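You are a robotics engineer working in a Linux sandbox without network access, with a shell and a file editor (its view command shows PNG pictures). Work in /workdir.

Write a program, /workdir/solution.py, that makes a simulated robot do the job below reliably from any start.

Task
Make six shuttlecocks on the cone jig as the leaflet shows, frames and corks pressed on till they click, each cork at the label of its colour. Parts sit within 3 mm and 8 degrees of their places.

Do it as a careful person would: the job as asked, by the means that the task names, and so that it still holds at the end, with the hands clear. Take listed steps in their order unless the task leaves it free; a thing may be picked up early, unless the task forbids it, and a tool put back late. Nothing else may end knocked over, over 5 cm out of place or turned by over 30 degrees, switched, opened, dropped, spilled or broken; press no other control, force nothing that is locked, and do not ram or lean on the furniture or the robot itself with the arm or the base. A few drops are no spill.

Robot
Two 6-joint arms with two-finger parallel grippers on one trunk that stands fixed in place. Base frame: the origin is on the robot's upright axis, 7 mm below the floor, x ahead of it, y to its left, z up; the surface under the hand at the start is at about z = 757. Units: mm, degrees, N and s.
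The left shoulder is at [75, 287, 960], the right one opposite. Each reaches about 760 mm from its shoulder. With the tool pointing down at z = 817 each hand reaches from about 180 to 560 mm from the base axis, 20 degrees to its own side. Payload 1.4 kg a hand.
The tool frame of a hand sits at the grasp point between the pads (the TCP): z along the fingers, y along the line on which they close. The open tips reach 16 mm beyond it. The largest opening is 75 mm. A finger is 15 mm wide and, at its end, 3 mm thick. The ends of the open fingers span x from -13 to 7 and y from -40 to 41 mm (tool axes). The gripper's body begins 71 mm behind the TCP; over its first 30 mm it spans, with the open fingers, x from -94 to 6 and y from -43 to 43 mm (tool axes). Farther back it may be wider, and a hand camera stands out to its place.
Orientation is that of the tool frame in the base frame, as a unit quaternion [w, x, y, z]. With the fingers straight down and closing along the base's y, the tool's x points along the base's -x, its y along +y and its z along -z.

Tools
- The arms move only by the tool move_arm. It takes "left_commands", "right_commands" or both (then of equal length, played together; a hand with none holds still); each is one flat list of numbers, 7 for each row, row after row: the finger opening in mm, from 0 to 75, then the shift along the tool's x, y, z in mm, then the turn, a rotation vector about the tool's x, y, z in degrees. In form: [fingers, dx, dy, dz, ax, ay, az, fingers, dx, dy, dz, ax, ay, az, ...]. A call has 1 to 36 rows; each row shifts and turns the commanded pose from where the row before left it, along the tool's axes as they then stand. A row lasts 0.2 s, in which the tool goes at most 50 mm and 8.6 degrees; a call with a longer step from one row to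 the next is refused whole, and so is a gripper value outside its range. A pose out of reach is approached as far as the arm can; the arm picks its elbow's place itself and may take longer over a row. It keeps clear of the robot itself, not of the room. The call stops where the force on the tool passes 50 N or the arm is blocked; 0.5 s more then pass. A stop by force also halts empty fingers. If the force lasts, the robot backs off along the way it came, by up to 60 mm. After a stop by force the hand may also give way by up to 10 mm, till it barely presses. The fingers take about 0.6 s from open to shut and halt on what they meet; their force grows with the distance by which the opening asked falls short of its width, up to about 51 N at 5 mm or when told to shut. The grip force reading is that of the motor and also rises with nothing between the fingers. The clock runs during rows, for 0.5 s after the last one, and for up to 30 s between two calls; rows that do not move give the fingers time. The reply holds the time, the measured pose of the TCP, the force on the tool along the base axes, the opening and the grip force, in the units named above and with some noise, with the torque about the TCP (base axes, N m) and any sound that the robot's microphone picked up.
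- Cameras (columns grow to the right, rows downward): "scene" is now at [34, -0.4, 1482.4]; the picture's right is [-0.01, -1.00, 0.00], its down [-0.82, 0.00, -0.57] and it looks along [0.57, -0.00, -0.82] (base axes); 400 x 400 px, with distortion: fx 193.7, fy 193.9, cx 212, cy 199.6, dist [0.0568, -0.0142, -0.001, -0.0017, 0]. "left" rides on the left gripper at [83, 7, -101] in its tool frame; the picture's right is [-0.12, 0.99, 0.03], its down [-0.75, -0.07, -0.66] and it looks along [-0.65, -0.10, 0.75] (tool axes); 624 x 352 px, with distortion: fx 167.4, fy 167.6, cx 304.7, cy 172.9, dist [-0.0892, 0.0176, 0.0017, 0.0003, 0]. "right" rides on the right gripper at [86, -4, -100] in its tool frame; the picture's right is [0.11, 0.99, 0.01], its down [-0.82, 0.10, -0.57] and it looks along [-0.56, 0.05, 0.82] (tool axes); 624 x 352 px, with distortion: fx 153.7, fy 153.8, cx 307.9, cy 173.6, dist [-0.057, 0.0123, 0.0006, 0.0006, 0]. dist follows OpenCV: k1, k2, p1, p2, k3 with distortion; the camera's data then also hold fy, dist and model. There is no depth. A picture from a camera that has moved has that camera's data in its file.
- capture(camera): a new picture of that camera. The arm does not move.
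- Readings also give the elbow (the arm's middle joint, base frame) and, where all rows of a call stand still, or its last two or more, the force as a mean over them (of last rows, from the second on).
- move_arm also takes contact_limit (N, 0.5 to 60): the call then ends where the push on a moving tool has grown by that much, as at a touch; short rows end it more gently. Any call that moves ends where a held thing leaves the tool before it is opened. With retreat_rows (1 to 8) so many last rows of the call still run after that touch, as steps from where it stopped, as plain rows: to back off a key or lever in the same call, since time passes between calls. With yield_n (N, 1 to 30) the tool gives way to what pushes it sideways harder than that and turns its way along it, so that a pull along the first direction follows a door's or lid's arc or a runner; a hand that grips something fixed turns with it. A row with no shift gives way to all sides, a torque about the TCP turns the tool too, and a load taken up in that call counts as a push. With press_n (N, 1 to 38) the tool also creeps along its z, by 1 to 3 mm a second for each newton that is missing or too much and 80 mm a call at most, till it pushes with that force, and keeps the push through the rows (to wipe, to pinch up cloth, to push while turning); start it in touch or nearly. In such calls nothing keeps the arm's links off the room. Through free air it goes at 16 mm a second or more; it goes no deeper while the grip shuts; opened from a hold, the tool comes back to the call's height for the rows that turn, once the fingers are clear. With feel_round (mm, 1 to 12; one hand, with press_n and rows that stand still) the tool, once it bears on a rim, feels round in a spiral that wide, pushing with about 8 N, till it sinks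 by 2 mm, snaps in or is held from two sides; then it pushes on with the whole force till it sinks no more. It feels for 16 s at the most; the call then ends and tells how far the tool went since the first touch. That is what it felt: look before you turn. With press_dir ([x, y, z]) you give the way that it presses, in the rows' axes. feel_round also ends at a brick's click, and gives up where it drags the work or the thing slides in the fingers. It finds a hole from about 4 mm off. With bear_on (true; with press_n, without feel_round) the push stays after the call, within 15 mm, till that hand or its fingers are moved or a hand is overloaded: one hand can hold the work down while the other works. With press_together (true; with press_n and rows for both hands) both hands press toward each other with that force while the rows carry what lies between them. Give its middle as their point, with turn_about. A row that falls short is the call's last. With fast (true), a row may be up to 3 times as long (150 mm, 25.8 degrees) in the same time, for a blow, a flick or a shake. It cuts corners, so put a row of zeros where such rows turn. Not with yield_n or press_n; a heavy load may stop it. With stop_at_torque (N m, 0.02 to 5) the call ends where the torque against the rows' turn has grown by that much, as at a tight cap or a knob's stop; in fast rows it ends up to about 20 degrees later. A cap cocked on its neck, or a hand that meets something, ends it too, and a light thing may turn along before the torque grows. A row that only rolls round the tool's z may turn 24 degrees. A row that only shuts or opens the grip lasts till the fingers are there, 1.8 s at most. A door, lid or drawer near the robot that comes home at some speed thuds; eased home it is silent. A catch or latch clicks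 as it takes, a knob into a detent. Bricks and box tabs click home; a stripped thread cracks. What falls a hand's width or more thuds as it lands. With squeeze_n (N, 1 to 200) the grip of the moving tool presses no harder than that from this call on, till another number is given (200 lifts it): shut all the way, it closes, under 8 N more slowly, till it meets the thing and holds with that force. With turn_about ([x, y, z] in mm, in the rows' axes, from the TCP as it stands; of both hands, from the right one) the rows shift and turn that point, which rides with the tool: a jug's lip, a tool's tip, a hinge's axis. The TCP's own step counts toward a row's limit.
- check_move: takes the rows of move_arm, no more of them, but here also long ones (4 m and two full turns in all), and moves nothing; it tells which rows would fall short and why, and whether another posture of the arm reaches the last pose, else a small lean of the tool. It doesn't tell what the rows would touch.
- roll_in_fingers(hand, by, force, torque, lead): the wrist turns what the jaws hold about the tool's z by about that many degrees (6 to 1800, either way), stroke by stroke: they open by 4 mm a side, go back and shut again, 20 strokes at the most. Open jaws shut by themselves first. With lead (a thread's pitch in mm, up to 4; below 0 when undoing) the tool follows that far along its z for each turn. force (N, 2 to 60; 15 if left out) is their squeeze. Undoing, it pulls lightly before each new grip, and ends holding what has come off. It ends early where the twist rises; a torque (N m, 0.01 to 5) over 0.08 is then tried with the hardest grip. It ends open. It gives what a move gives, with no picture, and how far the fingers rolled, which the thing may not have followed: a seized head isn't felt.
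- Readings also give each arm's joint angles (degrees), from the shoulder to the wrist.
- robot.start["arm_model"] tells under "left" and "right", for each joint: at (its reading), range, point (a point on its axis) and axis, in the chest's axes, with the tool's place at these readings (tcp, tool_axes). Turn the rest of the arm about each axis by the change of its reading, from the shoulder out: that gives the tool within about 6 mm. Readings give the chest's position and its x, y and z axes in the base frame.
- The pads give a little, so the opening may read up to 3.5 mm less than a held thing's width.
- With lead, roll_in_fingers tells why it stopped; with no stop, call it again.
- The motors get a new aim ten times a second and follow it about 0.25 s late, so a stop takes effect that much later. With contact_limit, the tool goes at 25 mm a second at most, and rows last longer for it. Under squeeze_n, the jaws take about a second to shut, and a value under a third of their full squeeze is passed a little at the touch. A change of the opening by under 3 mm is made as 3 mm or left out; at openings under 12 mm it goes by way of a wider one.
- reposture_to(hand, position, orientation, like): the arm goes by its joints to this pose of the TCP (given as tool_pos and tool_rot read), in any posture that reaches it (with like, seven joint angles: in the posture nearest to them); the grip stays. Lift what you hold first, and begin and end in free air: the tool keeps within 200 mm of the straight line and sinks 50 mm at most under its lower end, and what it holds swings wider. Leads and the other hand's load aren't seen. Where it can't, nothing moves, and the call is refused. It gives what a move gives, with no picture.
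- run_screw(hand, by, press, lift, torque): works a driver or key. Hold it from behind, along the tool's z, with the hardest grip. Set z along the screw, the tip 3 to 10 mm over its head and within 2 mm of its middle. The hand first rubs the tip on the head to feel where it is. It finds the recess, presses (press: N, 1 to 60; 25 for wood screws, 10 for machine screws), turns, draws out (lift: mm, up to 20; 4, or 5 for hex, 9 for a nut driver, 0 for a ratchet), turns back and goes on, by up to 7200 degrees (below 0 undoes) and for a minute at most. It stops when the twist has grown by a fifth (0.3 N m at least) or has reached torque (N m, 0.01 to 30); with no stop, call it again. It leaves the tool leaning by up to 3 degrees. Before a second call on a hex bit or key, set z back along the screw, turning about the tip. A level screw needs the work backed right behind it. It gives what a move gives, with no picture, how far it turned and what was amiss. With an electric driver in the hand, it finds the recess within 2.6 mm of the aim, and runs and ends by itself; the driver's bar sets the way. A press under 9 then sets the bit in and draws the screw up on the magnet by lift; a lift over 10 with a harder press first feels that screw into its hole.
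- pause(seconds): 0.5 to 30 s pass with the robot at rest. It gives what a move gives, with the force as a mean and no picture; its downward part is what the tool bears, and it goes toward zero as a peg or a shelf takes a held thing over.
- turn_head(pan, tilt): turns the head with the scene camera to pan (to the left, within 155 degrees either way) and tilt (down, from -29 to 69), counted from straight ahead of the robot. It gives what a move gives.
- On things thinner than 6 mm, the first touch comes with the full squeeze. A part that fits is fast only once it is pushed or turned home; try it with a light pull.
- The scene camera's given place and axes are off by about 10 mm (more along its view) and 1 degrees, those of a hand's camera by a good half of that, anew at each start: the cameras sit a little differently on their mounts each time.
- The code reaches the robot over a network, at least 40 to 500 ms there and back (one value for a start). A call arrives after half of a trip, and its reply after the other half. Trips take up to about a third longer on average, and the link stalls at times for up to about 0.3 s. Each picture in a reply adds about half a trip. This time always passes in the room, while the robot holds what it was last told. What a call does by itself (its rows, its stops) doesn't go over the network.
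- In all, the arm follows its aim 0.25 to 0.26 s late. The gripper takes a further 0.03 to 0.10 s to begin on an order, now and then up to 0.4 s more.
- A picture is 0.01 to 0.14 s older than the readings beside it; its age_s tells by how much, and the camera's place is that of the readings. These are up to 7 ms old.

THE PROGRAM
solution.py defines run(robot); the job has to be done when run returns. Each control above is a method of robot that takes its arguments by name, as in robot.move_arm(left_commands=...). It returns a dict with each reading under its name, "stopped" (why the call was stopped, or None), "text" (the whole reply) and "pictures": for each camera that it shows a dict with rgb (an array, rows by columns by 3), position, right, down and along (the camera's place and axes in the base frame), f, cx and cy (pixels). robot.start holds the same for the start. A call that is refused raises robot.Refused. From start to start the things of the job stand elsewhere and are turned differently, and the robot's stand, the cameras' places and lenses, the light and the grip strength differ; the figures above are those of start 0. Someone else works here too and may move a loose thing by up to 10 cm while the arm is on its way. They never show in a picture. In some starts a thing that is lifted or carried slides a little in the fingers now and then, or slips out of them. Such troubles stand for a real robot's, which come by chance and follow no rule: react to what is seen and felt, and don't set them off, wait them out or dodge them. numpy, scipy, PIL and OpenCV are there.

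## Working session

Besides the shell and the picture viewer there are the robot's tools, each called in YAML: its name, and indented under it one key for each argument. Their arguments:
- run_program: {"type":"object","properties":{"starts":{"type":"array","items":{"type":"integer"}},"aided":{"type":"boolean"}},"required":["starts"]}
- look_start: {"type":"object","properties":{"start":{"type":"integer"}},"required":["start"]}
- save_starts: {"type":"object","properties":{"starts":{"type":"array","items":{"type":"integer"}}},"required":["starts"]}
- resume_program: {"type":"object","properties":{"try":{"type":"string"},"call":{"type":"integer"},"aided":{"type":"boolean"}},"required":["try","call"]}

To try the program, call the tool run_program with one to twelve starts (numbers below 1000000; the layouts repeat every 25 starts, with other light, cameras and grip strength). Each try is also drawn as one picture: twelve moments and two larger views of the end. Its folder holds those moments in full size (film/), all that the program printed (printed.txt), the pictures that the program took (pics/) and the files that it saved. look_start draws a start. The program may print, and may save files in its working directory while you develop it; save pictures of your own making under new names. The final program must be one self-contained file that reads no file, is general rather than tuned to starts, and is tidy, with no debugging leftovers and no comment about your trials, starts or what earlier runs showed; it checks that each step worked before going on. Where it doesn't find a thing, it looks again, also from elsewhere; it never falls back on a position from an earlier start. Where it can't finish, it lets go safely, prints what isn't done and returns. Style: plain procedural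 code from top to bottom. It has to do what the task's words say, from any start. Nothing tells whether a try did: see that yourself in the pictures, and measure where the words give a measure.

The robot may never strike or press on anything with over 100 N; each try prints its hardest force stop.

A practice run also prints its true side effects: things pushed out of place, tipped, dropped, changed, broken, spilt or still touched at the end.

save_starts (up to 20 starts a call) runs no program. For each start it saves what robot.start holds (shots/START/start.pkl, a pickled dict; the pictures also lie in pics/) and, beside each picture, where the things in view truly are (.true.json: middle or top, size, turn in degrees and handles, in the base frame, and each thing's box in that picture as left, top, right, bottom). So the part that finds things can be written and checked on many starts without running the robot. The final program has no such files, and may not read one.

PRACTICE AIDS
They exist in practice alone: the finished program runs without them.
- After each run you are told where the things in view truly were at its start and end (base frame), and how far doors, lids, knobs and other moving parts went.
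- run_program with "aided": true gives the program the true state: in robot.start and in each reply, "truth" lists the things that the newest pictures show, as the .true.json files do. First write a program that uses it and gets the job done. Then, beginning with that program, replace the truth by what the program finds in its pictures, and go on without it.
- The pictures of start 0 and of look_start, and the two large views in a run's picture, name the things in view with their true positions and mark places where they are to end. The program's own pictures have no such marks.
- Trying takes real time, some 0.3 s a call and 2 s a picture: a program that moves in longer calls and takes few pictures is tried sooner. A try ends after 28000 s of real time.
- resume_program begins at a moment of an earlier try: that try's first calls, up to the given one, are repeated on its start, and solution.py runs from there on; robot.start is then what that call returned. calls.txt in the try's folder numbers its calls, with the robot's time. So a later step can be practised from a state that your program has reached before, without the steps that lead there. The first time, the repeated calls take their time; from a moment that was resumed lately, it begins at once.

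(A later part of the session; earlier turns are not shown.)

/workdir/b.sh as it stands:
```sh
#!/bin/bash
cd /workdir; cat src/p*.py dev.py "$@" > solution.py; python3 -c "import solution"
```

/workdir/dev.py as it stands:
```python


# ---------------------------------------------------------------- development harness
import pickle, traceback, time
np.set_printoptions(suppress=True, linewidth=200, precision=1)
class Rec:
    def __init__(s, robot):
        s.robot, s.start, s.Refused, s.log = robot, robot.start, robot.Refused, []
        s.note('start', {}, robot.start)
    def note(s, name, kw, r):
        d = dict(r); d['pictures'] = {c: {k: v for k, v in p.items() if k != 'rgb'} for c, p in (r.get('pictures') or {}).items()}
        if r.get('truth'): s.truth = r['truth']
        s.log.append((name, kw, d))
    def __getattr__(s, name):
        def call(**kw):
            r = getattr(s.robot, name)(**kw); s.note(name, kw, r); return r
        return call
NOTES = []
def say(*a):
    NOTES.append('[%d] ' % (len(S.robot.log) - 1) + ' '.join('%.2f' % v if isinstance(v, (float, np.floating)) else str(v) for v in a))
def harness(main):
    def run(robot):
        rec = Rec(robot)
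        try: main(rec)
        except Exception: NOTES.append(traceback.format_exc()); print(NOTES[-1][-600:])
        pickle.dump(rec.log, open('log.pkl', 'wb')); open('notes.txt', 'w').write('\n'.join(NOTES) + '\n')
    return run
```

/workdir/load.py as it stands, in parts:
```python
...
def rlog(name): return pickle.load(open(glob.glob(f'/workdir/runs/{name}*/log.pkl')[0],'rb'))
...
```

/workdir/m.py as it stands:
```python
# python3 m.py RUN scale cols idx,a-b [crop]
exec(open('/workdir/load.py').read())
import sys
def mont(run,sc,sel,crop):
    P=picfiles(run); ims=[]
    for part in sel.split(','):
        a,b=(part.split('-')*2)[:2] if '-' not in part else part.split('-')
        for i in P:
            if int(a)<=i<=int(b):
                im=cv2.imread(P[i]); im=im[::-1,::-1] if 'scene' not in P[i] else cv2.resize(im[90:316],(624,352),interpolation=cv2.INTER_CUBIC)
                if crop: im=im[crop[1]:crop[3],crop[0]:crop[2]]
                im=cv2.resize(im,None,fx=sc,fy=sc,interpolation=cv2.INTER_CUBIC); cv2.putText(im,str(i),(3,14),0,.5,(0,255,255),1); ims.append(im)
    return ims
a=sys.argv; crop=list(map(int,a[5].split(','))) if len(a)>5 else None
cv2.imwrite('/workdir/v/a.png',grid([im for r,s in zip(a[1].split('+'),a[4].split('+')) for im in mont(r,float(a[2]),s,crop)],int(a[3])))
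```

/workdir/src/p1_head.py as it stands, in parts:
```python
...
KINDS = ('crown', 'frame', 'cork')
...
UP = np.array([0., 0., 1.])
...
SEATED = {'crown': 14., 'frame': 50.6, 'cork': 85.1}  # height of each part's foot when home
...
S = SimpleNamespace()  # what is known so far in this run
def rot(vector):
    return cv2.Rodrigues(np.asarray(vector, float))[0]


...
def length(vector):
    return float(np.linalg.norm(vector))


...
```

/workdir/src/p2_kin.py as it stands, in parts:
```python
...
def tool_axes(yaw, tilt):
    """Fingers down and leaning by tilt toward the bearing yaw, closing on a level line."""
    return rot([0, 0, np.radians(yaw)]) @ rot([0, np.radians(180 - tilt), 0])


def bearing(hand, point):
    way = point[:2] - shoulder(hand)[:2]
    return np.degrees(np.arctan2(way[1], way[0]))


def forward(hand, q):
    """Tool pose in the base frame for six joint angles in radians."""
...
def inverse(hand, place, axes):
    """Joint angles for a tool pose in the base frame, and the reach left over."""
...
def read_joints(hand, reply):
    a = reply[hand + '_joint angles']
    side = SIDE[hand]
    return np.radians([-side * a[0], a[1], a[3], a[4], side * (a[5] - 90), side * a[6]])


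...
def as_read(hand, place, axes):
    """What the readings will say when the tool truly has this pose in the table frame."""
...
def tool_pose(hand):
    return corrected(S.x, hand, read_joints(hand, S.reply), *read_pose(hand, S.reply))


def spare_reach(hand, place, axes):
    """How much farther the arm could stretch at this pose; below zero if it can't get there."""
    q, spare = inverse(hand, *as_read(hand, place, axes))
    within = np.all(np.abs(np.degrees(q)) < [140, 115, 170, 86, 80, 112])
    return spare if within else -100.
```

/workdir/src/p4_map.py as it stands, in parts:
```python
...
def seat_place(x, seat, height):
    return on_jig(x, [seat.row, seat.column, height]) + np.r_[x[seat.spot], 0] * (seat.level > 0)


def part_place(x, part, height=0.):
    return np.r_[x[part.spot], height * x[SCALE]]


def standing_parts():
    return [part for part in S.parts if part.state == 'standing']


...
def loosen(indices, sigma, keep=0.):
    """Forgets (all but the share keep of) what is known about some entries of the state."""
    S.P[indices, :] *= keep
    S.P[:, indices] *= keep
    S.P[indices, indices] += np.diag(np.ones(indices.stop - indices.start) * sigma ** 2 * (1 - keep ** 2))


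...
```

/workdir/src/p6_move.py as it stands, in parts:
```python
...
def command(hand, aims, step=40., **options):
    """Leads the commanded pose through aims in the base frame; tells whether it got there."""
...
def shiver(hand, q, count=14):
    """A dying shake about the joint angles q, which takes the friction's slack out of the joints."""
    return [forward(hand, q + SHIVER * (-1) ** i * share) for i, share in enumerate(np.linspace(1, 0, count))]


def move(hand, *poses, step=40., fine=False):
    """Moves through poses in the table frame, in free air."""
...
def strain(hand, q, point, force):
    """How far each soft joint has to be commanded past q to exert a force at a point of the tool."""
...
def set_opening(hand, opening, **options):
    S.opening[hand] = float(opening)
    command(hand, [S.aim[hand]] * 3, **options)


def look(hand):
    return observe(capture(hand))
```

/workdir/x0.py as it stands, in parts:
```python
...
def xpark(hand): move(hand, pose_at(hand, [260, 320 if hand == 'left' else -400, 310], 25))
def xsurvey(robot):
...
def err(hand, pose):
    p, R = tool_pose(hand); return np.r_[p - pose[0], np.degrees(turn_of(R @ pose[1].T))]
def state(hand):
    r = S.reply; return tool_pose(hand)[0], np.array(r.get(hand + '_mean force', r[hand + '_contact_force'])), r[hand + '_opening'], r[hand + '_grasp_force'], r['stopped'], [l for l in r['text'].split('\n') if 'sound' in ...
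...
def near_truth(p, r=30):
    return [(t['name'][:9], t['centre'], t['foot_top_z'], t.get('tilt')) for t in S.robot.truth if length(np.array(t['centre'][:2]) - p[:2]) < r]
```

run_program:
  starts: [0]
  aided: true

```text
start 0: the program ran to its end; ended at 229 s after 111 calls; force stops 0; side effects: none; picture: runs/010_start0/film.png
truly, at the start (base frame, mm): feather crown middle [332.0, -172.0, 777.0], turned 72.0 degrees; feather crown middle [730.0, 280.0, 777.0], turned 27.0 degrees; feather crown middle [388.0, 275.0, 777.0], turned 166.0 degrees; feather crown middle [337.0, -264.0, 777.0], turned -21.0 degrees; feather crown middle [598.0, 70.0, 777.0], turned 123.0 degrees; feather crown middle [528.0, 377.0, 777.0], turned 80.0 degrees; nylon frame middle [524.0, 220.0, 777.0], turned 136.0 degrees; green-striped cork middle [415.0, -333.0, 768.0], turned -113.0 degrees; nylon frame middle [248.0, -191.0, 777.0], turned 53.0 degrees; green-striped cork middle [466.0, -246.0, 768.0], turned -54.0 degrees; nylon frame middle [324.0, -89.0, 777.0], turned 7.0 degrees; blue-striped cork middle [346.0, -336.0, 768.0], turned 29.0 degrees; nylon frame middle [294.0, 161.0, 777.0], turned 49.0 degrees; blue-striped cork middle [571.0, -222.0, 768.0], turned 80.0 degrees; nylon frame middle [602.0, -60.0, 777.0], turned 76.0 degrees; red-striped cork middle [552.0, -459.0, 768.0], turned 119.0 degrees
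truly, at the end (base frame, mm): feather crown middle [332.0, -172.0, 777.0], turned 72.0 degrees; feather crown middle [730.0, 280.0, 777.0], turned 27.0 degrees; feather crown middle [388.0, 275.0, 777.0], turned 166.0 degrees; feather crown middle [337.0, -264.0, 777.0], turned -21.0 degrees; feather crown middle [598.0, 70.0, 777.0], turned 123.0 degrees; feather crown middle [528.0, 377.0, 777.0], turned 80.0 degrees; nylon frame middle [524.0, 220.0, 777.0], turned 136.0 degrees; green-striped cork middle [415.0, -333.0, 768.0], turned -113.0 degrees; nylon frame middle [248.0, -191.0, 777.0], turned 53.0 degrees; green-striped cork middle [466.0, -246.0, 768.0], turned -54.0 degrees; nylon frame middle [324.0, -89.0, 777.0], turned 7.0 degrees; blue-striped cork middle [346.0, -336.0, 768.0], turned 29.0 degrees; nylon frame middle [294.0, 161.0, 777.0], turned 49.0 degrees; blue-striped cork middle [571.0, -222.0, 768.0], turned 80.0 degrees; nylon frame middle [602.0, -60.0, 777.0], turned 76.0 degrees; red-striped cork middle [552.0, -459.0, 768.0], turned 119.0 degrees
```

```bash
cd /workdir && sed 's/array//g' runs/010_start0/notes.txt | cut -c1-250
```

```text
[12] left [14, 17, 16, 13]
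[21] right [17, 17, 18, 14]
[22] scale 1.00 jig [472.4  33.9  -0. ]
[28] right 0 touch [ 501.6 -378.    12.8] 7 [ 1.   1.9 13.4  0.4 -0.1 -0. ] (([0.2, 0.2, 2.5]), 9.5, 0.1, None, [])
[29]    [  0.  -0. -10.] True [ 1.3  3.1 12.6  0.4 -0.1  0.1] [ 4.6 -0.6 10.7] None
[30]    [ -0.  -0. -17.] True [ 1.   2.4 12.1  0.5 -0.2 -0. ] [ 5.4 -0.5 17.5] None
[31]    [  0.   0. -24.] True [ 1.1  2.4 11.6  0.5 -0.2 -0. ] [-2.2  0.4 22.6] None
[32]    [  1.3   2.8 -30. ] True [ 1.6  4.7 11.   0.7 -0.4  0.2] [-5.2 -1.3 28.4] None
[33]    [  0.   0. -36.] True [-2.6  2.8  5.1  0.7  0.3  0. ] [ 0.3  0.1 33.9] None
[34]     seen 1 [-2.1  2.9  5.8  0.8  0.2 -0.1]
[35]    [  3.8  -6.  -30. ] True [ 1.8 -1.1 11.  -0.1 -0.4 -0.1] [-6.6  6.3 29.1] None
[36]    [  4.3  -5.6 -30. ] True [ 2.  -1.1 10.9 -0.1 -0.4 -0.1] [-5.7  5.2 28.2] None
[37]    [  2.8  -3.9 -30. ] True [ 1.8 -0.7 11.   0.1 -0.6 -0.2] [-5.3  3.5 27.8] None
[38]    [  3.6   0.4 -25. ] True [ 2.7  3.1 11.3  0.4 -1.   0.1] [-7.   0.2 22.7] None
[39]    [ -2.   -0.8 -25. ] True [ 0.5  0.8 11.4  0.5 -0.  -0.1] [-2.1  2.  23.1] None
[40]    [ -4.7  -3.8 -25. ] True [-2.  -0.5 10.4  0.   0.4 -0.2] [ 5.4  4.  23.8] None
[41]    [  0.   0. -18.] True [ 1.3  1.8 11.9  0.4 -0.2 -0. ] [-6.2  0.8 15.8] None
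[42]    [  0.  -0. -10.] True [ 1.3  1.5 12.7  0.3 -0.2 -0. ] [-7.1  1.5  6.5] None
[50] right 15 touch [ 515.3 -378.3   14.2] 5 [-5.6  0.2 14.3  0.1  0.9 -0.3] (([-3.3,  0.7,  4.1]), 9.5, 0.5, None, [])
[58] right 32 touch [ 614.  -349.3   15. ] 1 [-6.1  1.9 15.1 -0.   1.3  0.1] (([-1.6,  0.2,  6. ]), 9.3, 0.2, None, [])
[59]    [  0.   0. -10.] True [-6.7  2.2 14.1 -0.1  1.3 -0.1] [ 2.1 -0.5 12. ] None
[60]    [  0.   0. -17.] True [-8.1  1.  13.3 -0.2  1.8 -0.2] [-1.   0.1 18.2] None
[61]    [  0.  -0. -24.] True [-12.1   2.2   9.9  -0.2   2.6  -0.2] [-3.1  0.4 24.2] None
[62]    [ -4.4   2.7 -30. ] False [-5.8  3.2 15.7  0.   1.6  0.2] [ 0.6 -1.9 29.8] stopped in row 10 (right hand): the arm was blocked (hand on something outside); the commanded pose is now the measured one
[62] l's z of: [140.0, -100.0]
chest position: [-0.1, 0.0, 960.1]
chest axes: [[1.0, 0.0, 0.0001], [0.0, 1.0, 0.0], [-0.0001, 0.0, 1.0]]
head pan, tilt: [-0.1, 57.9]
stops so far: 1
stopped in row 10 (right hand): the arm was blocked (hand on something outside); the commanded pose is now the measured one
[70] right 45 touch [ 642.8 -348.7   12.2] 0 [-7.2  1.3 12.2  0.3  1.7  0.2] (([-1.1,  0.3,  6.1]), 9.5, 0.0, None, [])
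[78] right 54 touch [ 673.2 -348.8   10.6] 0 [-6.8  1.2 10.6  0.2  1.9  0.2] (([-2.1,  0.9,  5.9]), 9.3, 0.0, None, [])
[86] right 62 touch [ 682.  -349.3   27.8] 0 [ 2.   0.7 27.8 -0.1  0.4  0.4] (([-1.4,  0.4, 10.1]), 9.5, 0.0, None, [])
[95] left 30 touch [614.6 291.5  16.7] 0 [-5.4  1.5 16.7 -0.1  1.   0.1] (([-4. ,  0.1,  6. ]), 10.3, 0.1, None, [])
[96]    [  0.  -0. -10.] True [-6.3  0.6 15.4  0.1  1.1  0.1] [ 1.4  0.3 11.7] None
[97]    [ -0.   0. -17.] True [-7.9  1.8 13.7  0.2  2.1  0.2] [-3.2 -0.2 18. ] None
[98]    [  0.  -0. -24.] True [-11.9   2.   10.1   0.2   2.9   0.3] [-2.4 -0.4 24.8] None
[99]    [  0.9  -2.1 -30. ] True [-14.6  -1.6   4.2  -0.1   3.3  -0.1] [ 2.3  1.9 29.2] None
[100]    [  0.  -0. -36.] True [-15.8   0.8   2.6   0.3   3.8   0.2] [-3.1 -0.5 35.5] None
[101]     seen 0 [-15.8   0.8   2.6   0.3   3.8   0.2]
[102]    [ -1.3   4.7 -30. ] True [-15.5   4.9   3.7   0.6   3.5   0.6] [-1.1 -4.8 29.1] None
[103]    [ -3.3   1.5 -30. ] True [-15.8   3.    3.5   0.3   3.8   0.4] [ 0.4 -0.9 29.2] None
[104]    [ -5.   4. -30.] True [-16.4   4.3   3.4   0.6   4.    0.5] [ 6.5 -3.9 28.8] None
[105]    [  2.9  -2.6 -25. ] True [-9.7 -1.8 11.2 -0.2  2.3 -0.3] [-5.3  1.6 25.5] None
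[106]    [  3.8  -4.4 -25. ] True [-9.5 -2.7 11.1 -0.4  2.1 -0.3] [-4.9  3.7 26.2] None
[107]    [ -1.6  -3.5 -25. ] True [-13.1  -2.4   8.6  -0.2   3.   -0.3] [ 0.5  2.4 24.7] None
[108]    [ -0.   0. -18.] True [-8.6  2.  13.4  0.1  1.9  0.1] [-2.1 -0.8 19.1] None
[109]    [ -0.  -0. -10.] True [-6.5  0.8 15.5  0.1  1.3 -0. ] [-4.2 -0.2 11.6] None
```

```bash
cd /workdir && cat >> x0.py <<'EOF'
TIPS = {'crown': 27.5, 'frame': 26., 'cork': 1.5}
def grip_pose(hand, xy, height, tilt, yaw):
    R = tool_axes(yaw, tilt); p = np.r_[xy[:2], 0.] - R @ [-1., 0, 12.]
    p[2] = height + max(-(R @ c)[2] for c in ([5, 0, 16.3], [-7.5, 0, 13.6]))
    return p, R
def up(pose, d): return pose[0] + d * UP, pose[1]
EOF
cat > x4.py <<'EOF'
def main(robot):
    xsurvey(robot); h = 'right'; s = S.x[0]
    for seat, tilt in ((S.seats[2], 32), (S.seats[5], 15)):
      for kind in KINDS:
        part = min([p for p in standing_parts() if p.kind == kind], key=lambda p: length(S.x[p.spot] - [500, -150]))
        xy = S.x[part.spot].copy(); yaw = bearing(h, xy)
        S.opening[h] = {'crown': 60, 'frame': 45, 'cork': 42}[kind]
        g = lambda: grip_pose(h, S.x[part.spot], TIPS[kind] * s, tilt, yaw)
        move(h, up(g(), 130), up(g(), 35), fine=True); look(h)
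        move(h, g(), step=8, fine=True); say(kind, 'low', err(h, g()), len(look(h)), err(h, g()), near_truth(xy))
        set_opening(h, 0., squeeze_n=20 if kind == 'crown' else 200); loosen(part.spot, 1.5); look(h)
        p, R = tool_pose(h); rel = R.T @ (part_place(S.x, part) - p); say('grip', state(h), rel); part.state = 'held'
        move(h, up(g(), 150))
        R2 = tool_axes(bearing(h, seat_place(S.x, seat, 0)), tilt); Y = rot([0, 0, np.radians(bearing(h, seat_place(S.x, seat, 0)))])
        t = lambda o=(0, 0): (seat_place(S.x, seat, SEATED[kind]) - R2 @ rel + Y @ [*o, 0], R2)
        e = lambda: err(h, t())[:3] @ Y
        move(h, up(t(), 100), up(t(), 45), up(t(), 20), fine=True); look(h)
        offs = [(0, 0)] if kind == 'crown' else [(0, 0), (1, 0), (-1, 0), (0, 1), (0, -1), (2, 0), (-2, 0), (0, 2), (0, -2), (3, 0), (-3, 0), (0, 0)]
        for o in offs:
            move(h, up(t(o), 10), step=8, fine=True); n = len(look(h)); e0 = e()
            command(h, [as_read(h, *up(t(o), -3))] * 2, step=3); e1 = e()
            q = inverse(h, *S.aim[h])[0]; command(h, shiver(h, q)); e2 = e(); look(h)
            say(' ', o, n, e0, e1, e2, e())
        q = read_joints(h, S.reply)
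        if kind != 'crown':
            for f in range(4, 45, 4):
                c = S.clicks; ok = command(h, [forward(h, q + strain(h, q, rel, -f * UP))] * 3, step=12)
                say('   press', f, ok, e(), state(h)[1:])
                if S.clicks > c or not ok: break
            command(h, [forward(h, q)] * 3, step=25); say('   eased', e(), len(look(h)), e(), near_truth(t()[0]))
        set_opening(h, 60.); move(h, up(t(), 30), step=10); seat.level += 1; say(len(look(h)), near_truth(t()[0])); move(h, up(t(), 100))
run = harness(main)
EOF
./b.sh x0.py x4.py
```

```text
(no output)
```

run_program:
  starts: [4]
  aided: true

```text
start 4: the program ran to its end; ended at 824 s after 402 calls; force stops 0; side effects: none; picture: runs/011_start4/film.png
truly, at the start (base frame, mm): feather crown middle [342.0, 232.0, 769.0], turned -137.0 degrees; feather crown middle [434.0, 405.0, 769.0], turned 128.0 degrees; feather crown middle [623.0, -128.0, 769.0], turned -147.0 degrees; feather crown middle [529.0, -233.0, 769.0], turned 124.0 degrees; feather crown middle [500.0, 261.0, 769.0], turned 160.0 degrees; feather crown middle [641.0, 205.0, 769.0], turned 84.0 degrees; nylon frame middle [322.0, -76.0, 769.0], turned -96.0 degrees; green-striped cork middle [417.0, -258.0, 761.0], turned -12.0 degrees; nylon frame middle [303.0, -152.0, 769.0], turned -116.0 degrees; green-striped cork middle [357.0, -312.0, 761.0], turned 9.0 degrees; nylon frame middle [398.0, -93.0, 769.0], turned 178.0 degrees; blue-striped cork middle [593.0, -252.0, 761.0], turned -17.0 degrees; nylon frame middle [448.0, -111.0, 769.0], turned -39.0 degrees; blue-striped cork middle [698.0, -297.0, 761.0], turned -3.0 degrees; nylon frame middle [316.0, 44.0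, 769.0], turned -56.0 degrees; red-striped cork middle [528.0, -315.0, 761.0], turned -171.0 degrees
truly, at the end (base frame, mm): feather crown middle [342.0, 232.0, 769.0], turned -137.0 degrees; feather crown middle [434.0, 405.0, 769.0], turned 128.0 degrees; feather crown middle [623.0, -128.0, 769.0], turned -147.0 degrees; feather crown middle [547.0, -9.0, 782.0], turned 145.0 degrees; feather crown middle [500.0, 261.0, 769.0], turned 160.0 degrees; feather crown middle [641.0, 205.0, 769.0], turned 84.0 degrees; nylon frame middle [322.0, -76.0, 769.0], turned -96.0 degrees; green-striped cork middle [551.0, -6.0, 812.0], turned -9.0 degrees; nylon frame middle [303.0, -152.0, 769.0], turned -116.0 degrees; green-striped cork middle [357.0, -312.0, 761.0], turned 9.0 degrees; nylon frame middle [464.0, -6.0, 802.0], turned -178.0 degrees; blue-striped cork middle [458.0, -9.0, 830.0], turned 2.0 degrees; nylon frame middle [466.0, -101.0, 769.0], turned -49.0 degrees; blue-striped cork middle [698.0, -297.0, 761.0], turned -3.0 degrees; nylon frame middle [316.0, 44.0, 769.0], turned -56.0 degrees; red-striped cork middle [528.0, -315.0, 761.0], turned -171.0 degrees
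```

```bash
cd /workdir && sed 's/array//g; s/\.0\b//g; s/  */ /g' runs/011_start4/notes.txt | cut -c1-230
```

```text
[12] left [16, 20, 16, 15]
[21] right [15, 17, 16, 15]
[22] scale 0.94 jig [510.9 83. -0. ]
[26] crown low [ 1. -0.5 1. -0.2 -0.1 -0.2] 4 [ 1.1 0.1 1.4 -0.2 -0.2 -0.2] [('feather c', [529, -233, 769], [750, 787], 0)]
[28] grip (([ 525. , -232.5, 43.6]), ([ 0.2, 0.1, -0.1]), 38.2, 19, None, []) [19.1 -0.2 39.5]
[36] (0, 0) 11 [-0.4 0. 9.4] [ 2.1 -0. 6.1] [ 3.9 -0.1 4.1] [ 4.1 -0.9 4.4]
[39] 10 [('feather c', [550, -8, 786], [759, 813], 13)]
[44] frame low [-0.2 0.1 -0.2 0.2 0. -0.1] 11 [-0.4 0. -0.1 0.2 0. -0.1] [('nylon fra', [448, -111, 769], [750, 788], 0)]
[46] grip (([ 445.9, -110.3, 47.1]), ([-0.4, 0. , 1.4]), 0, 38.5, None, []) [21.8 -0.9 42. ]
[54] (0, 0) 12 [0.3 1.4 9.1] [0.4 0.9 0.2] [-0.6 -0.2 -4.5] [-0.7 -0.7 -4.5]
[59] (1, 0) 12 [ 1.1 0.7 10. ] [1.4 0.4 0.3] [ 1.3 0.4 -4.2] [ 1.3 0.3 -4.1]
[64] (-1, 0) 12 [-1. 1.2 10.7] [-0.8 0.6 0.4] [-2. -0.1 -5. ] [-2.1 -0.5 -5.2]
[69] (0, 1) 12 [-1. -0.1 8.1] [0.3 0.6 1. ] [ 0. 1.1 -3.6] [-0.1 1.2 -3.5]
[74] (0, -1) 12 [ 0.1 -0.3 10.3] [ 0.9 -0.4 1.3] [ 0.1 -0.8 -4.5] [ 0.2 -1.4 -4.7]
[79] (2, 0) 11 [2.3 1.4 9.3] [2.7 0.1 1.6] [ 1.9 -1. -1.6] [ 1.9 -1. -1.7]
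[84] (-2, 0) 12 [-2.1 0.5 10.3] [-1.4 0.5 1.6] [-1.5 -0.2 -1.3] [-1.4 -0.4 -1. ]
[89] (0, 2) 12 [ 0.6 1.6 10.1] [0. 1.7 1.2] [-0.1 2.5 -1.1] [-0.2 2. -1.1]
[94] (0, -2) 12 [ 0. -0.9 11.5] [ 0.7 -1.8 1.4] [-0.4 -1.9 -2.6] [-0.5 -2.5 -2.8]
[99] (3, 0) 11 [ 2.8 0.5 10.4] [ 3.8 -0. 1.5] [ 3. -0.8 -3.9] [ 3.1 -2.1 -3.6]
[104] (-3, 0) 12 [-3.3 0.3 8.6] [-1.6 0.1 2.7] [-2.9 0.6 -3.2] [-2.9 0.2 -2.9]
[109] (0, 0) 12 [-0.1 0.5 9.6] [ 1.2 -0.1 3.3] [-0.3 0.2 -2.4] [-0.1 -0. -2.4]
[110] press 4 True [-14.6 -0.7 -19.2] (([ 0.1, -0.2, 1. ]), 0, 38.2, None, [])
[111] press 8 True [-26.7 -0.8 -30.3] (([-2.5, -1.3, 2.8]), 0, 38.1, None, [])
[112] press 12 True [-51.1 -2.1 -60.6] (([-1.7, -0.6, 0.8]), 0, 38.2, None, [])
[113] press 16 True [-58.4 -3.7 -67.5] (([-0.2, 0.5, 2.9]), 0, 38.5, None, [])
[114] press 20 True [-59.9 -3.4 -69. ] (([1.2, 0.9, 7.5]), 0, 38.5, None, [])
[115] press 24 True [-61.2 -4. -70.1] (([ 2. , 1.9, 12. ]), 0, 38.6, None, [])
[116] press 28 True [-62.1 -4.5 -71.2] (([ 3.9, 3.1, 15.1]), 0, 38.7, None, [])
[117] press 32 True [-64.2 -4.7 -74. ] (([ 4.5, 3.9, 18.2]), 0, 39, None, [])
[118] press 36 True [-64.9 -4.6 -75.2] (([ 5.6, 4.2, 21.9]), 0, 38.7, None, [])
[119] press 40 True [-67. -4.8 -79.9] (([ 4. , 4.1, 23.6]), 0, 38.7, None, [])
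[120] press 44 True [-68.2 -5.2 -81.9] (([ 4.7, 4.9, 27.3]), 0, 38, None, [])
[122] eased [-0.2 -1.1 -2.3] 11 [-0.2 -0.8 -2.5] [('feather c', [548, -8, 782], [763, 801], 0)]
[125] 13 [('feather c', [548, -8, 782], [763, 801], 0)]
[130] cork low [-0.2 0.3 0.5 0.3 0. -0.1] 1 [ 0.2 0.3 0.7 0.3 -0. -0.1] [('green-str', [417, -258, 761], [750, 771], 0)]
[132] grip (([ 410.2, -256.4, 18.7]), ([-0.6, 0.2, -0.3]), 23.8, 50, None, []) [ 1.4 -1.3 21.2]
[140] (0, 0) 13 [-0.2 -0.3 9.9] [0.4 1. 0.8] [ 0.4 0.3 -1.9] [ 0.3 0.3 -2. ]
[145] (1, 0) 13 [ 0.8 -0.4 11.2] [ 1.9 -0.2 0.6] [ 1. 0.4 -3.5] [ 1.1 0.6 -3.7]
[150] (-1, 0) 13 [-1.1 0. 7.8] [ 0.3 -0.1 3.4] [-1.7 -0.3 -3.4] [-1.8 -0.2 -3.5]
[155] (0, 1) 13 [ 0.2 0.8 10.2] [0.7 1. 1.1] [ 0.9 1.2 -2.1] [ 1. 1.4 -1.8]
[160] (0, -1) 13 [ 0.6 -0.6 10.8] [ 1.1 -0.7 1.7] [-0.2 -0.5 -2.7] [-0.3 -0.9 -3. ]
[165] (2, 0) 13 [ 2.4 -0.2 12.3] [2.4 0.1 0.3] [ 2.2 0.2 -2.8] [ 2.2 0.6 -3. ]
[170] (-2, 0) 13 [-2.4 0.6 6.9] [-1.3 0.2 1.2] [-2.2 0.2 -0.7] [-2. -0.3 -0.4]
[175] (0, 2) 13 [ 0.1 1.8 12.8] [1.3 0.5 2.3] [-0.3 1.2 -2.9] [-0.3 1.4 -3.1]
[180] (0, -2) 13 [-0.1 -2.1 10. ] [ 1.1 -2.2 2.1] [ 0.2 -2.6 -2.9] [ 0.1 -2.7 -3. ]
[185] (3, 0) 13 [ 2.7 -0.3 8.7] [ 4.1 -0. 3. ] [ 3. -0.5 -2.3] [ 3. -1.1 -2.3]
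[190] (-3, 0) 13 [-3. -0.3 11.3] [-1.5 0.4 1.5] [-2.6 -0.1 -3.5] [-2.5 0.2 -3.3]
[195] (0, 0) 13 [ 0.5 0.9 11.1] [1.1 0.2 1.5] [ 0.1 -0.6 -3.6] [ 0.1 -0.9 -3.5]
[196] press 4 True [-15.6 -2.3 -23. ] (([-1.5, -0.5, 0.6]), 23.8, 49.8, None, [])
[197] press 8 True [-20.4 -1.5 -28.4] (([0.9, 0.4, 4.5]), 23.8, 50.2, None, [])
[198] press 12 True [-25.7 -1.1 -34.5] (([-0.5, 0.1, 7.1]), 23.4, 50.2, None, [])
[199] press 16 True [-27.7 -1.8 -36.5] (([ 0.6, 0.9, 10.3]), 23.4, 50.2, None, [])
[200] press 20 True [-51.9 -3.9 -69.6] (([0.3, 0.8, 6.4]), 23.4, 49.9, None, [])
[201] press 24 True [-52.8 -3.8 -72.2] (([3.6, 2.8, 9.3]), 23.4, 49.9, None, [])
[202] press 28 True [-54.5 -4. -74.1] (([ 5.8, 3.5, 13.5]), 23.4, 50.4, None, [])
[203] press 32 True [-56.4 -4.4 -76.5] (([ 5. , 4.2, 17.4]), 23.4, 50.4, None, [])
[204] press 36 True [-56.9 -4.6 -77.4] (([ 6.6, 5. , 20.7]), 23.4, 50.1, None, [])
[205] press 40 True [-58.6 -4.7 -81. ] (([ 7.4, 5.3, 23.6]), 23.4, 50, None, [])
[206] press 44 True [-70.5 -4.7 -85.2] (([ 8. , 5.2, 27.9]), 23.4, 50, None, [])
[208] eased [-2.4 -2.6 -7.4] 13 [-2.3 -2. -7.6] [('feather c', [547, -9, 782], [763, 801], 0), ('green-str', [548, -9, 837], [821, 853], 19)]
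[211] 12 [('feather c', [547, -9, 782], [763, 801], 0), ('green-str', [551, -6, 812], [801, 823], 0)]
[216] crown low [-46.8 59.2 107.5 3.6 -7.6 7.3] 12 [-47.5 58.9 106.7 3.7 -7.5 7.4] [('feather c', [623, -128, 769], [750, 787], 0)]
[218] grip (([573.8, -68.9, 154.7]), ([-1.1, -0.1, -0.3]), 0, 0, None, []) [ 41.5 -76.3 149.9]
[226] (0, 0) 13 [-0.1 1. 15.5] [-0.5 -0.7 -4. ] [ 0.4 -0.5 -3.4] [ 1.3 -0.4 -2.5]
[229] 12 []
[234] frame low [-0.1 -0.7 0. -0.1 0.1 -0.1] 11 [ 0.3 -0.3 0.6 -0. -0. -0.1] [('nylon fra', [398, -93, 769], [750, 788], 0)]
[236] grip (([396.5, -92.7, 43.4]), ([-0. , -0.5, 1. ]), 23.8, 50.1, None, []) [ 7.5 -0.7 42.9]
[244] (0, 0) 11 [ 0.4 -0. 13.8] [ 1.2 -0.2 0.3] [-0.1 -0.1 -4.8] [ 0.3 -0.1 -5. ]
[249] (1, 0) 12 [ 0.7 -0.5 8.1] [2.1 0.2 1.1] [ 2.1 -0.2 -1.7] [ 1.7 0.1 -1.6]
[254] (-1, 0) 12 [-0.8 -0.4 10. ] [-0.2 -0.2 0.5] [-0.2 -0.1 -3.8] [-0.1 -0.7 -3.8]
[259] (0, 1) 11 [-0.7 1.8 6.9] [1. 1.2 1.7] [ 0.6 0.2 -2.1] [ 0.9 0. -1.9]
[264] (0, -1) 11 [ 1.5 -0.8 13.6] [ 0.6 -1.1 -0.8] [ 0.2 -0.9 -0.9] [ 0.2 -1.5 -0.9]
[269] (2, 0) 10 [ 1.8 -0.5 9.4] [2.8 0.5 1.1] [ 3. 0.2 -0.6] [ 3.1 -0.6 -0.6]
[274] (-2, 0) 10 [-1.1 1.5 11. ] [-1.7 0.5 -0.9] [-2.2 0.4 -1.7] [-2.3 0.3 -1.7]
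[279] (0, 2) 11 [-0.4 3.1 10.5] [0.8 2.3 1. ] [ 0.4 3. -1.4] [ 0.2 3. -1.3]
[284] (0, -2) 11 [ 0. -1.6 9.4] [ 0.9 -1.5 0.6] [ 0. -2.3 -1.3] [-0. -2.4 -1.2]
[289] (3, 0) 11 [ 3.6 -0.1 11. ] [ 3.3 -1. 0.3] [ 3.4 -0.6 0. ] [ 3.5 -0.8 0.3]
[294] (-3, 0) 11 [-3.4 -0.1 8.5] [-2.7 -0.6 -0.2] [-2.7 -0.2 -2.3] [-2.9 -0. -2.5]
[299] (0, 0) 10 [-0.2 -0. 10.5] [ 1.3 -0. 1.2] [ 0.8 -0.1 -1.1] [ 0.7 -0.3 -0.9]
[300] press 4 True [-0.3 -0.9 -2.3] (([-2.2, -1.4, 3.1]), 0, 34.8, None, [])
[301] press 8 True [-0.6 -1. -2.9] (([0.2, 0.2, 6.8]), 0, 34.8, None, [])
[302] press 12 True [-0.9 -1.3 -4.3] (([ 3.1, 2.4, 13.1]), 0, 34.4, None, [])
[303] press 16 True [-1. -1.6 -5.3] (([ 1.5, 1.4, 16.5]), 0, 35.3, None, [])
[304] press 20 True [-2. -2. -6.2] (([ 2.3, 1.8, 18.1]), 0, 34.9, None, [])
[305] press 24 True [-3.4 -1.9 -7.9] (([-1.1, -0.1, 21.2]), 0, 35, None, [])
[306] press 28 True [ -5.2 -2. -10. ] (([-1.6, 0.8, 24.5]), 0, 34.5, None, [])
[307] press 32 True [ -6.8 -2.2 -15.3] (([ 0.6, 2.2, 27.6]), 0, 34.6, None, [])
[308] press 36 True [ -7. -2.2 -16.1] (([ 1.6, 3.8, 31. ]), 0, 34.4, None, [])
[309] press 40 True [ -7.3 -2.5 -17.1] (([-0.5, 2.2, 34.4]), 0, 34.9, None, [])
[310] press 44 True [ -7.5 -2.4 -18.3] (([ 2. , 3.9, 38.8]), 0, 34.8, None, [])
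[312] eased [1.2 0.3 2.2] 11 [1.4 1.2 2.5] [('nylon fra', [464, -6, 803], [782, 823], 4)]
[315] 12 [('nylon fra', [464, -6, 803], [782, 823], 4)]
[320] cork low [ 1. 1. 1.4 -0.1 -0.2 0.2] 2 [ 4.1 2.8 2.8 -0.1 -0.8 0.4] [('blue-stri', [593, -252, 761], [750, 771], 0)]
[322] grip (([ 594.9, -249. , 21.2]), ([3.5, 0.3, 0.2]), 23.8, 50.3, None, []) [ 6. -0.3 20.4]
[330] (0, 0) 11 [-0.3 -1. 11.2] [ 1.1 -0.7 1.8] [ 0.7 -0. -0.7] [ 0.8 -0.4 -0.4]
[335] (1, 0) 12 [ 1.5 0.1 10.7] [ 1.7 0.2 -0.3] [ 1.8 0.4 -1.7] [ 1.7 -0.2 -1.7]
[340] (-1, 0) 10 [-1. 0.7 8.6] [-1.5 0.1 -1.4] [-1.6 -0.3 -2.4] [-1.8 -0.2 -2.5]
[345] (0, 1) 12 [ 0.7 1.3 12.1] [ 0.1 1.8 -0.5] [-0.4 1.5 -3.5] [-0.3 1.6 -3.4]
[350] (0, -1) 12 [-0.6 -0.4 8.4] [ 1.2 -0.7 2.4] [-0.4 -0.5 -3.2] [-0.3 -1.1 -3.3]
[355] (2, 0) 9 [ 2.2 0.1 12.1] [2.6 0.2 1.2] [ 2.5 1. -3.6] [ 2.4 -0.1 -3.5]
[360] (-2, 0) 11 [-0.8 0.8 11.8] [-2.5 0.6 -3.9] [-2.8 -0.5 -4.1] [-2.6 0.1 -3.9]
[365] (0, 2) 10 [-0.7 1.9 6.5] [-0. 2.3 1.7] [ 0. 2.5 -0.4] [-0. 2.2 -0.4]
[370] (0, -2) 12 [ 0.2 -1.3 11.8] [-0.1 -1.4 -0.2] [-0.6 -2.1 -3.7] [-0.7 -1.2 -3.7]
[375] (3, 0) 10 [ 3.7 -1.1 11.2] [ 3.6 0. -0.7] [ 2.7 0.6 -3.3] [ 2.6 0.2 -3.2]
[380] (-3, 0) 11 [-3.1 1.3 10. ] [-3.6 1. -1.4] [-2.7 0.5 -2.3] [-2.7 0.2 -2.2]
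[385] (0, 0) 11 [-0.1 0.4 8.8] [1.2 0.5 1. ] [-0.7 0.6 -4.2] [-0.6 0.5 -4.4]
[386] press 4 True [-4. -0.1 -8.9] (([1. , 0.9, 2.9]), 23.4, 49.5, None, [])
[387] press 8 True [ -4.4 -0. -10.1] (([-2.1, -1.4, 5.5]), 23.4, 50.2, None, [])
[388] press 12 True [ -4.5 -0.5 -11.1] (([0.2, 0.4, 9.5]), 23.8, 50.1, None, [])
[389] press 16 True [ -5.9 -0.2 -13. ] (([-0.8, -0.9, 13. ]), 23.4, 49.9, None, [])
[390] press 20 True [-40.7 -2.1 -65.2] (([-0.5, -0.5, 4.1]), 23.4, 50.4, None, [])
[391] press 24 True [-41.9 -1.6 -66.2] (([-2.9, -1.3, 4.8]), 23.4, 49.3, None, [])
[392] press 28 True [-42.5 -2. -66.8] (([-0.4, 0.6, 8.1]), 23.4, 50.1, None, [])
[393] press 32 True [-43.5 -2.1 -67.9] (([ 3.2, 3.1, 13.9]), 23.4, 49.6, None, [])
[394] press 36 True [-44.1 -1.9 -68.9] (([ 2.5, 2.2, 16.6]), 23.4, 50, None, [])
[395] press 40 True [-45.2 -2.2 -70.2] (([ 0. , 1.3, 20.7]), 23.4, 50.4, None, [])
[396] press 44 True [-45.6 -2.6 -74.9] (([ 4.5, 4.4, 22.6]), 23.4, 50, None, [])
[398] eased [-3.6 0.4 -9.7] 10 [-3.7 1. -9.8] [('nylon fra', [464, -6, 802], [782, 822], 3), ('blue-stri', [454, -12, 833], [813, 853], 50)]
[401] 11 [('nylon fra', [464, -6, 802], [782, 823], 3), ('blue-stri', [458, -9, 830], [814, 845], 22)]
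```

```bash
cd /workdir && python3 m.py 011 2 6 26-36,44,46,234-244,132 250,110,380,260; python3 - <<'EOF'
exec(open('load.py').read())
L=rlog('011')
print([(i,d['right_opening']) for i,(n,kw,d) in enumerate(L) if n=='move_arm' and 234<i<300][::2])
print(set(l.split(':')[0] for n,kw,d in L for l in d.get('text','').split('\n') if not l.startswith(('left_','right_'))))
for i in (26,28,31,33,36,39): print(i,[(t['centre'],t['tilt']) for t in L[i][2].get('truth',[]) if t['name']=='feather crown' and 520<t['centre'][0]<560])
print([(i,l) for i,(n,kw,d) in enumerate(L) for l in d.get('text','').split('\n') if 'sound' in l or 'heard' in l or 'left the' in l])
EOF
```

```text
[(235, 23.8), (238, 23.4), (242, 23.4), (245, 23.4), (248, 23.4), (252, 23.4), (255, 23.0), (258, 23.0), (262, 23.0), (265, 0.0), (268, 0.0), (272, 0.0), (275, 0.0), (278, 0.0), (282, 0.0), (285, 0.0), (288, 0.0), (292, 0.0), (295, 0.0), (298, 0.0)]
{'taken', 't', 'right hand out of reach, approached as far as the arm can', 'stopped in row 4 (right hand)', 'chest axes', "right joints allow a turn about the tool's z of", 'head pan, tilt', "left joints allow a turn about the tool's z of", 'chest position'}
26 [([529.0, -233.0, 769.0], 0)]
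28 [([529.0, -233.0, 769.0], 0)]
31 [([551.0, -10.0, 802.0], 0)]
33 [([548.0, -7.0, 790.0], 1)]
36 [([550.0, -8.0, 786.0], 13)]
39 [([550.0, -8.0, 786.0], 13)]
[(263, 'stopped in row 4 (right hand): the held thing left the tool; the commanded pose is now the measured one')]
```

View /workdir/v/a.png

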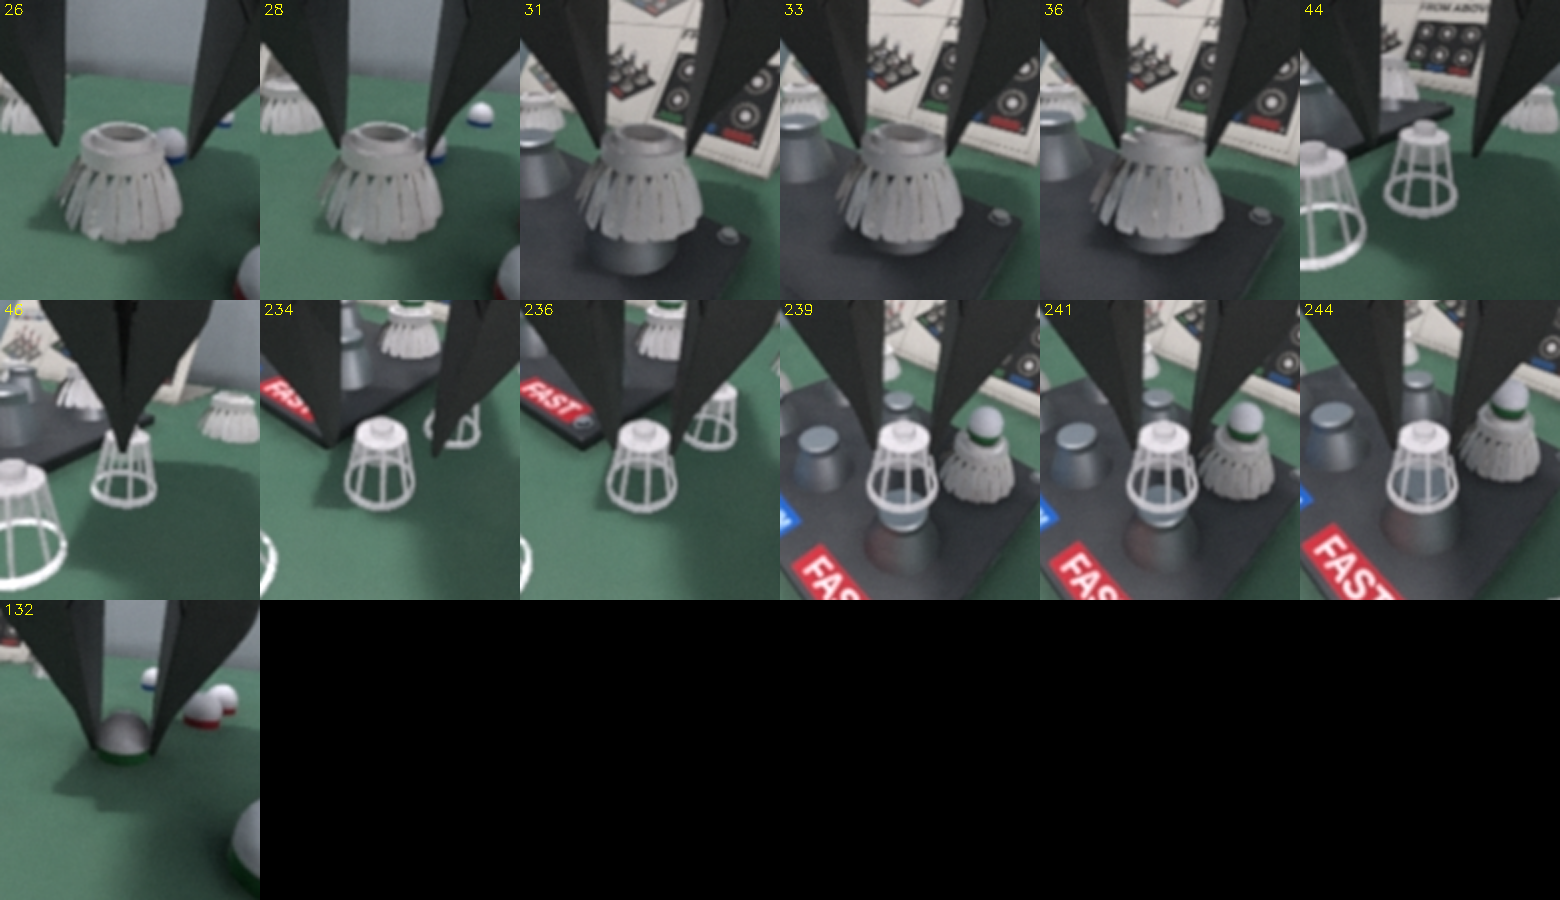

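```bash
cd /workdir && cat > x5.py <<'EOF'
def main(robot):
    xsurvey(robot); s = S.x[0]
    for h, seat in (('left', S.seats[3]), ('right', S.seats[5])):
        S.opening[h] = 13.
        for tilt in (-8, 0, 10, 20, 30, 40, 50, 58):
            top = lambda: seat_place(S.x, seat, 46.)
            R = tool_axes(bearing(h, top()), tilt); at = lambda z: (np.r_[(top() - R @ [3, 0, 15])[:2], top()[2] + z], R)
            if spare_reach(h, *at(50)) < 5: continue
            move(h, *([at(100)] if tilt <= 0 else []), at(45), at(24), fine=True); look(h)
            e = 5 * np.sin(np.radians(tilt)) + 16.3 * np.cos(np.radians(tilt))
            command(h, [as_read(h, *at(e - 9))], step=4); command(h, shiver(h, inverse(h, *S.aim[h])[0], 8)); a = err(h, at(0))[2]; n = len(look(h))
            say(h, tilt, 'exp', e, 'got', a, err(h, at(0))[2], n); move(h, at(45))
        move(h, at(130)); xpark(h)
    h = 'right'; part = min([p for p in standing_parts() if p.kind == 'frame'], key=lambda p: length(S.x[p.spot] - [403, -144]))
    for tilt, height, dx, sq in [(t, hh, dx, 15) for t in (10, 32) for hh in (34, 22) for dx in (-4, 0, 4)] + [(10, 22, 0, 200), (32, 22, 2, 200), (32, 33, 2, 200), (10, 33, 0, 200)]:
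        yaw = bearing(h, S.x[part.spot]); Y = rot([0, 0, np.radians(yaw)]); S.opening[h] = 42.
        g = lambda: grip_pose(h, S.x[part.spot] + Y[:2, 0] * dx, height * s, tilt, yaw)
        move(h, up(g(), 60), up(g(), 30), fine=True); loosen(part.spot, 8.); look(h)
        move(h, g(), step=8, fine=True); look(h); e = err(h, g())[:3] @ Y
        set_opening(h, 0., squeeze_n=sq); o = [S.reply[h + '_opening']]; part.state = 'held'; zs = []
        for i in range(4):
            move(h, up(g(), 15), fine=True); o.append(S.reply[h + '_opening'])
            if i in (0, 3): look(h); t = near_truth(S.x[part.spot], 35)[0]; zs.append((round(t[1][2] - tool_pose(h)[0][2] - 745, 1), t[3]))
        move(h, g(), step=5); set_opening(h, 42.); part.state = 'standing'
        say(tilt, height, dx, sq, e, o, zs)
        if zs[-1][1] > 25: break
run = harness(main)
EOF
./b.sh x0.py x5.py; cat > n.sh <<'EOF'
#!/bin/bash
sed 's/array//g; s/np.float64//g; s/\.0\b//g; s/  */ /g' /workdir/runs/$1*/notes.txt | cut -c1-${2:-220}
EOF
chmod +x n.sh
```

```text
(no output)
```

run_program:
  starts: [6]
  aided: true

```text
start 6: the program ran to its end; ended at 533 s after 246 calls; force stops 0; side effects: the hand isn't clear of batch frame; picture: runs/012_start6/film.png
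truly, at the start (base frame, mm): feather crown middle [344.0, -230.0, 764.0], turned -80.0 degrees; feather crown middle [331.0, 277.0, 764.0], turned -169.0 degrees; feather crown middle [408.0, 245.0, 764.0], turned -140.0 degrees; feather crown middle [442.0, 347.0, 764.0], turned 11.0 degrees; feather crown middle [516.0, 305.0, 764.0], turned -144.0 degrees; feather crown middle [471.0, -198.0, 764.0], turned -158.0 degrees; nylon frame middle [275.0, -27.0, 765.0], turned 143.0 degrees; green-striped cork middle [498.0, -313.0, 756.0], turned -125.0 degrees; nylon frame middle [303.0, -133.0, 765.0], turned -94.0 degrees; green-striped cork middle [335.0, -368.0, 756.0], turned 103.0 degrees; nylon frame middle [403.0, -144.0, 765.0], turned -67.0 degrees; blue-striped cork middle [422.0, -317.0, 756.0], turned 162.0 degrees; nylon frame middle [326.0, 103.0, 765.0], turned 160.0 degrees; blue-striped cork middle [634.0, -322.0, 756.0], turned 151.0 degrees; nylon frame middle [553.0, -151.0, 765.0], turned -148.0 degrees; red-striped cork middle [499.0, -491.0, 756.0], turned 43.0 degrees
truly, at the end (base frame, mm): feather crown middle [344.0, -230.0, 764.0], turned -80.0 degrees; feather crown middle [331.0, 277.0, 764.0], turned -169.0 degrees; feather crown middle [408.0, 245.0, 764.0], turned -140.0 degrees; feather crown middle [442.0, 347.0, 764.0], turned 11.0 degrees; feather crown middle [516.0, 305.0, 764.0], turned -144.0 degrees; feather crown middle [471.0, -198.0, 764.0], turned -158.0 degrees; nylon frame middle [275.0, -27.0, 765.0], turned 143.0 degrees; green-striped cork middle [498.0, -313.0, 756.0], turned -125.0 degrees; nylon frame middle [303.0, -133.0, 765.0], turned -94.0 degrees; green-striped cork middle [335.0, -368.0, 756.0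], turned 103.0 degrees; nylon frame middle [437.0, -126.0, 771.0], turned -58.0 degrees; blue-striped cork middle [422.0, -317.0, 756.0], turned 162.0 degrees; nylon frame middle [326.0, 103.0, 765.0], turned 160.0 degrees; blue-striped cork middle [634.0, -322.0, 756.0], turned 151.0 degrees; nylon frame middle [553.0, -151.0, 765.0], turned -148.0 degrees; nylon frame middle [638.0, 251.0, 765.0], turned 120.0 degrees
```

```bash
cd /workdir && ./n.sh 012
```

```text
[12] left [14, 17, 18, 14]
[21] right [15, 16, 19, 14]
[22] scale 0.98 jig [486.3 46.4 -0.1]
[27] left -8 exp 15.45 got 17.00 17.56 16
[33] left 0 exp 16.30 got 16.13 16.92 17
[39] left 10 exp 16.92 got 17.24 17.73 16
[45] left 20 exp 17.03 got 17.29 17.79 15
[51] left 30 exp 16.62 got 17.18 17.91 16
[57] left 40 exp 15.70 got 16.46 17.25 9
[63] left 50 exp 14.31 got 15.30 16.26 4
[69] left 58 exp 12.88 got 14.00 14.90 2
[77] right 0 exp 16.30 got 15.79 16.33 15
[83] right 10 exp 16.92 got 17.18 17.63 14
[89] right 20 exp 17.03 got 17.56 18.07 14
[95] right 30 exp 16.62 got 17.37 18.27 10
[101] right 40 exp 15.70 got 16.83 17.57 7
[107] right 50 exp 14.31 got 15.91 16.30 2
[113] right 58 exp 12.88 got 14.31 15.02 1
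[129] 10 34 -4 15 [-0.8 0.1 0.4] [10, 10, 10, 10, 10] [((-31.3), 0), ((-31.6), 0)]
[142] 10 34 0 15 [-0.3 -0.1 0.4] [10, 10, 10, 10, 10] [((-31.2), 0), ((-31), 0)]
[155] 10 34 4 15 [-1.9 0.2 -1.1] [10, 10, 10, 10, 10] [((-30.5), 0), ((-30.5), 0)]
[168] 10 22 -4 15 [-1.7 -0.3 -0.4] [26.8, 26.8, 26.8, 26.8, 26.8] [((-19.1), 0), ((-19.2), 0)]
[181] 10 22 0 15 [-1.6 -0. -0.5] [27.2, 27.2, 27.2, 27.2, 27.2] [((-19.1), 0), ((-19), 0)]
[194] 10 22 4 15 [0.3 0. 1.3] [27.2, 27.2, 27.2, 27.2, 27.2] [((-19.6), 0), ((-19.2), 0)]
[207] 32 34 -4 15 [ 0.2 -0.9 -0.4] [0, 0, 0, 0, 0] [((-44.5), 0), ((-45.6), 0)]
[220] 32 34 0 15 [-0.4 -0.5 -0.2] [10, 10, 10, 10, 10] [((-32.1), 0), ((-33), 1)]
[233] 32 34 4 15 [-0.2 -0.3 -0.2] [10, 10, 10, 10, 10] [((-31.2), 1), ((-31.7), 1)]
[246] 32 22 -4 15 [-0. -0.6 0.2] [26.4, 26.4, 26.4, 26.4, 26.4] [((-12.3), 26), ((-11.6), 26)]
```

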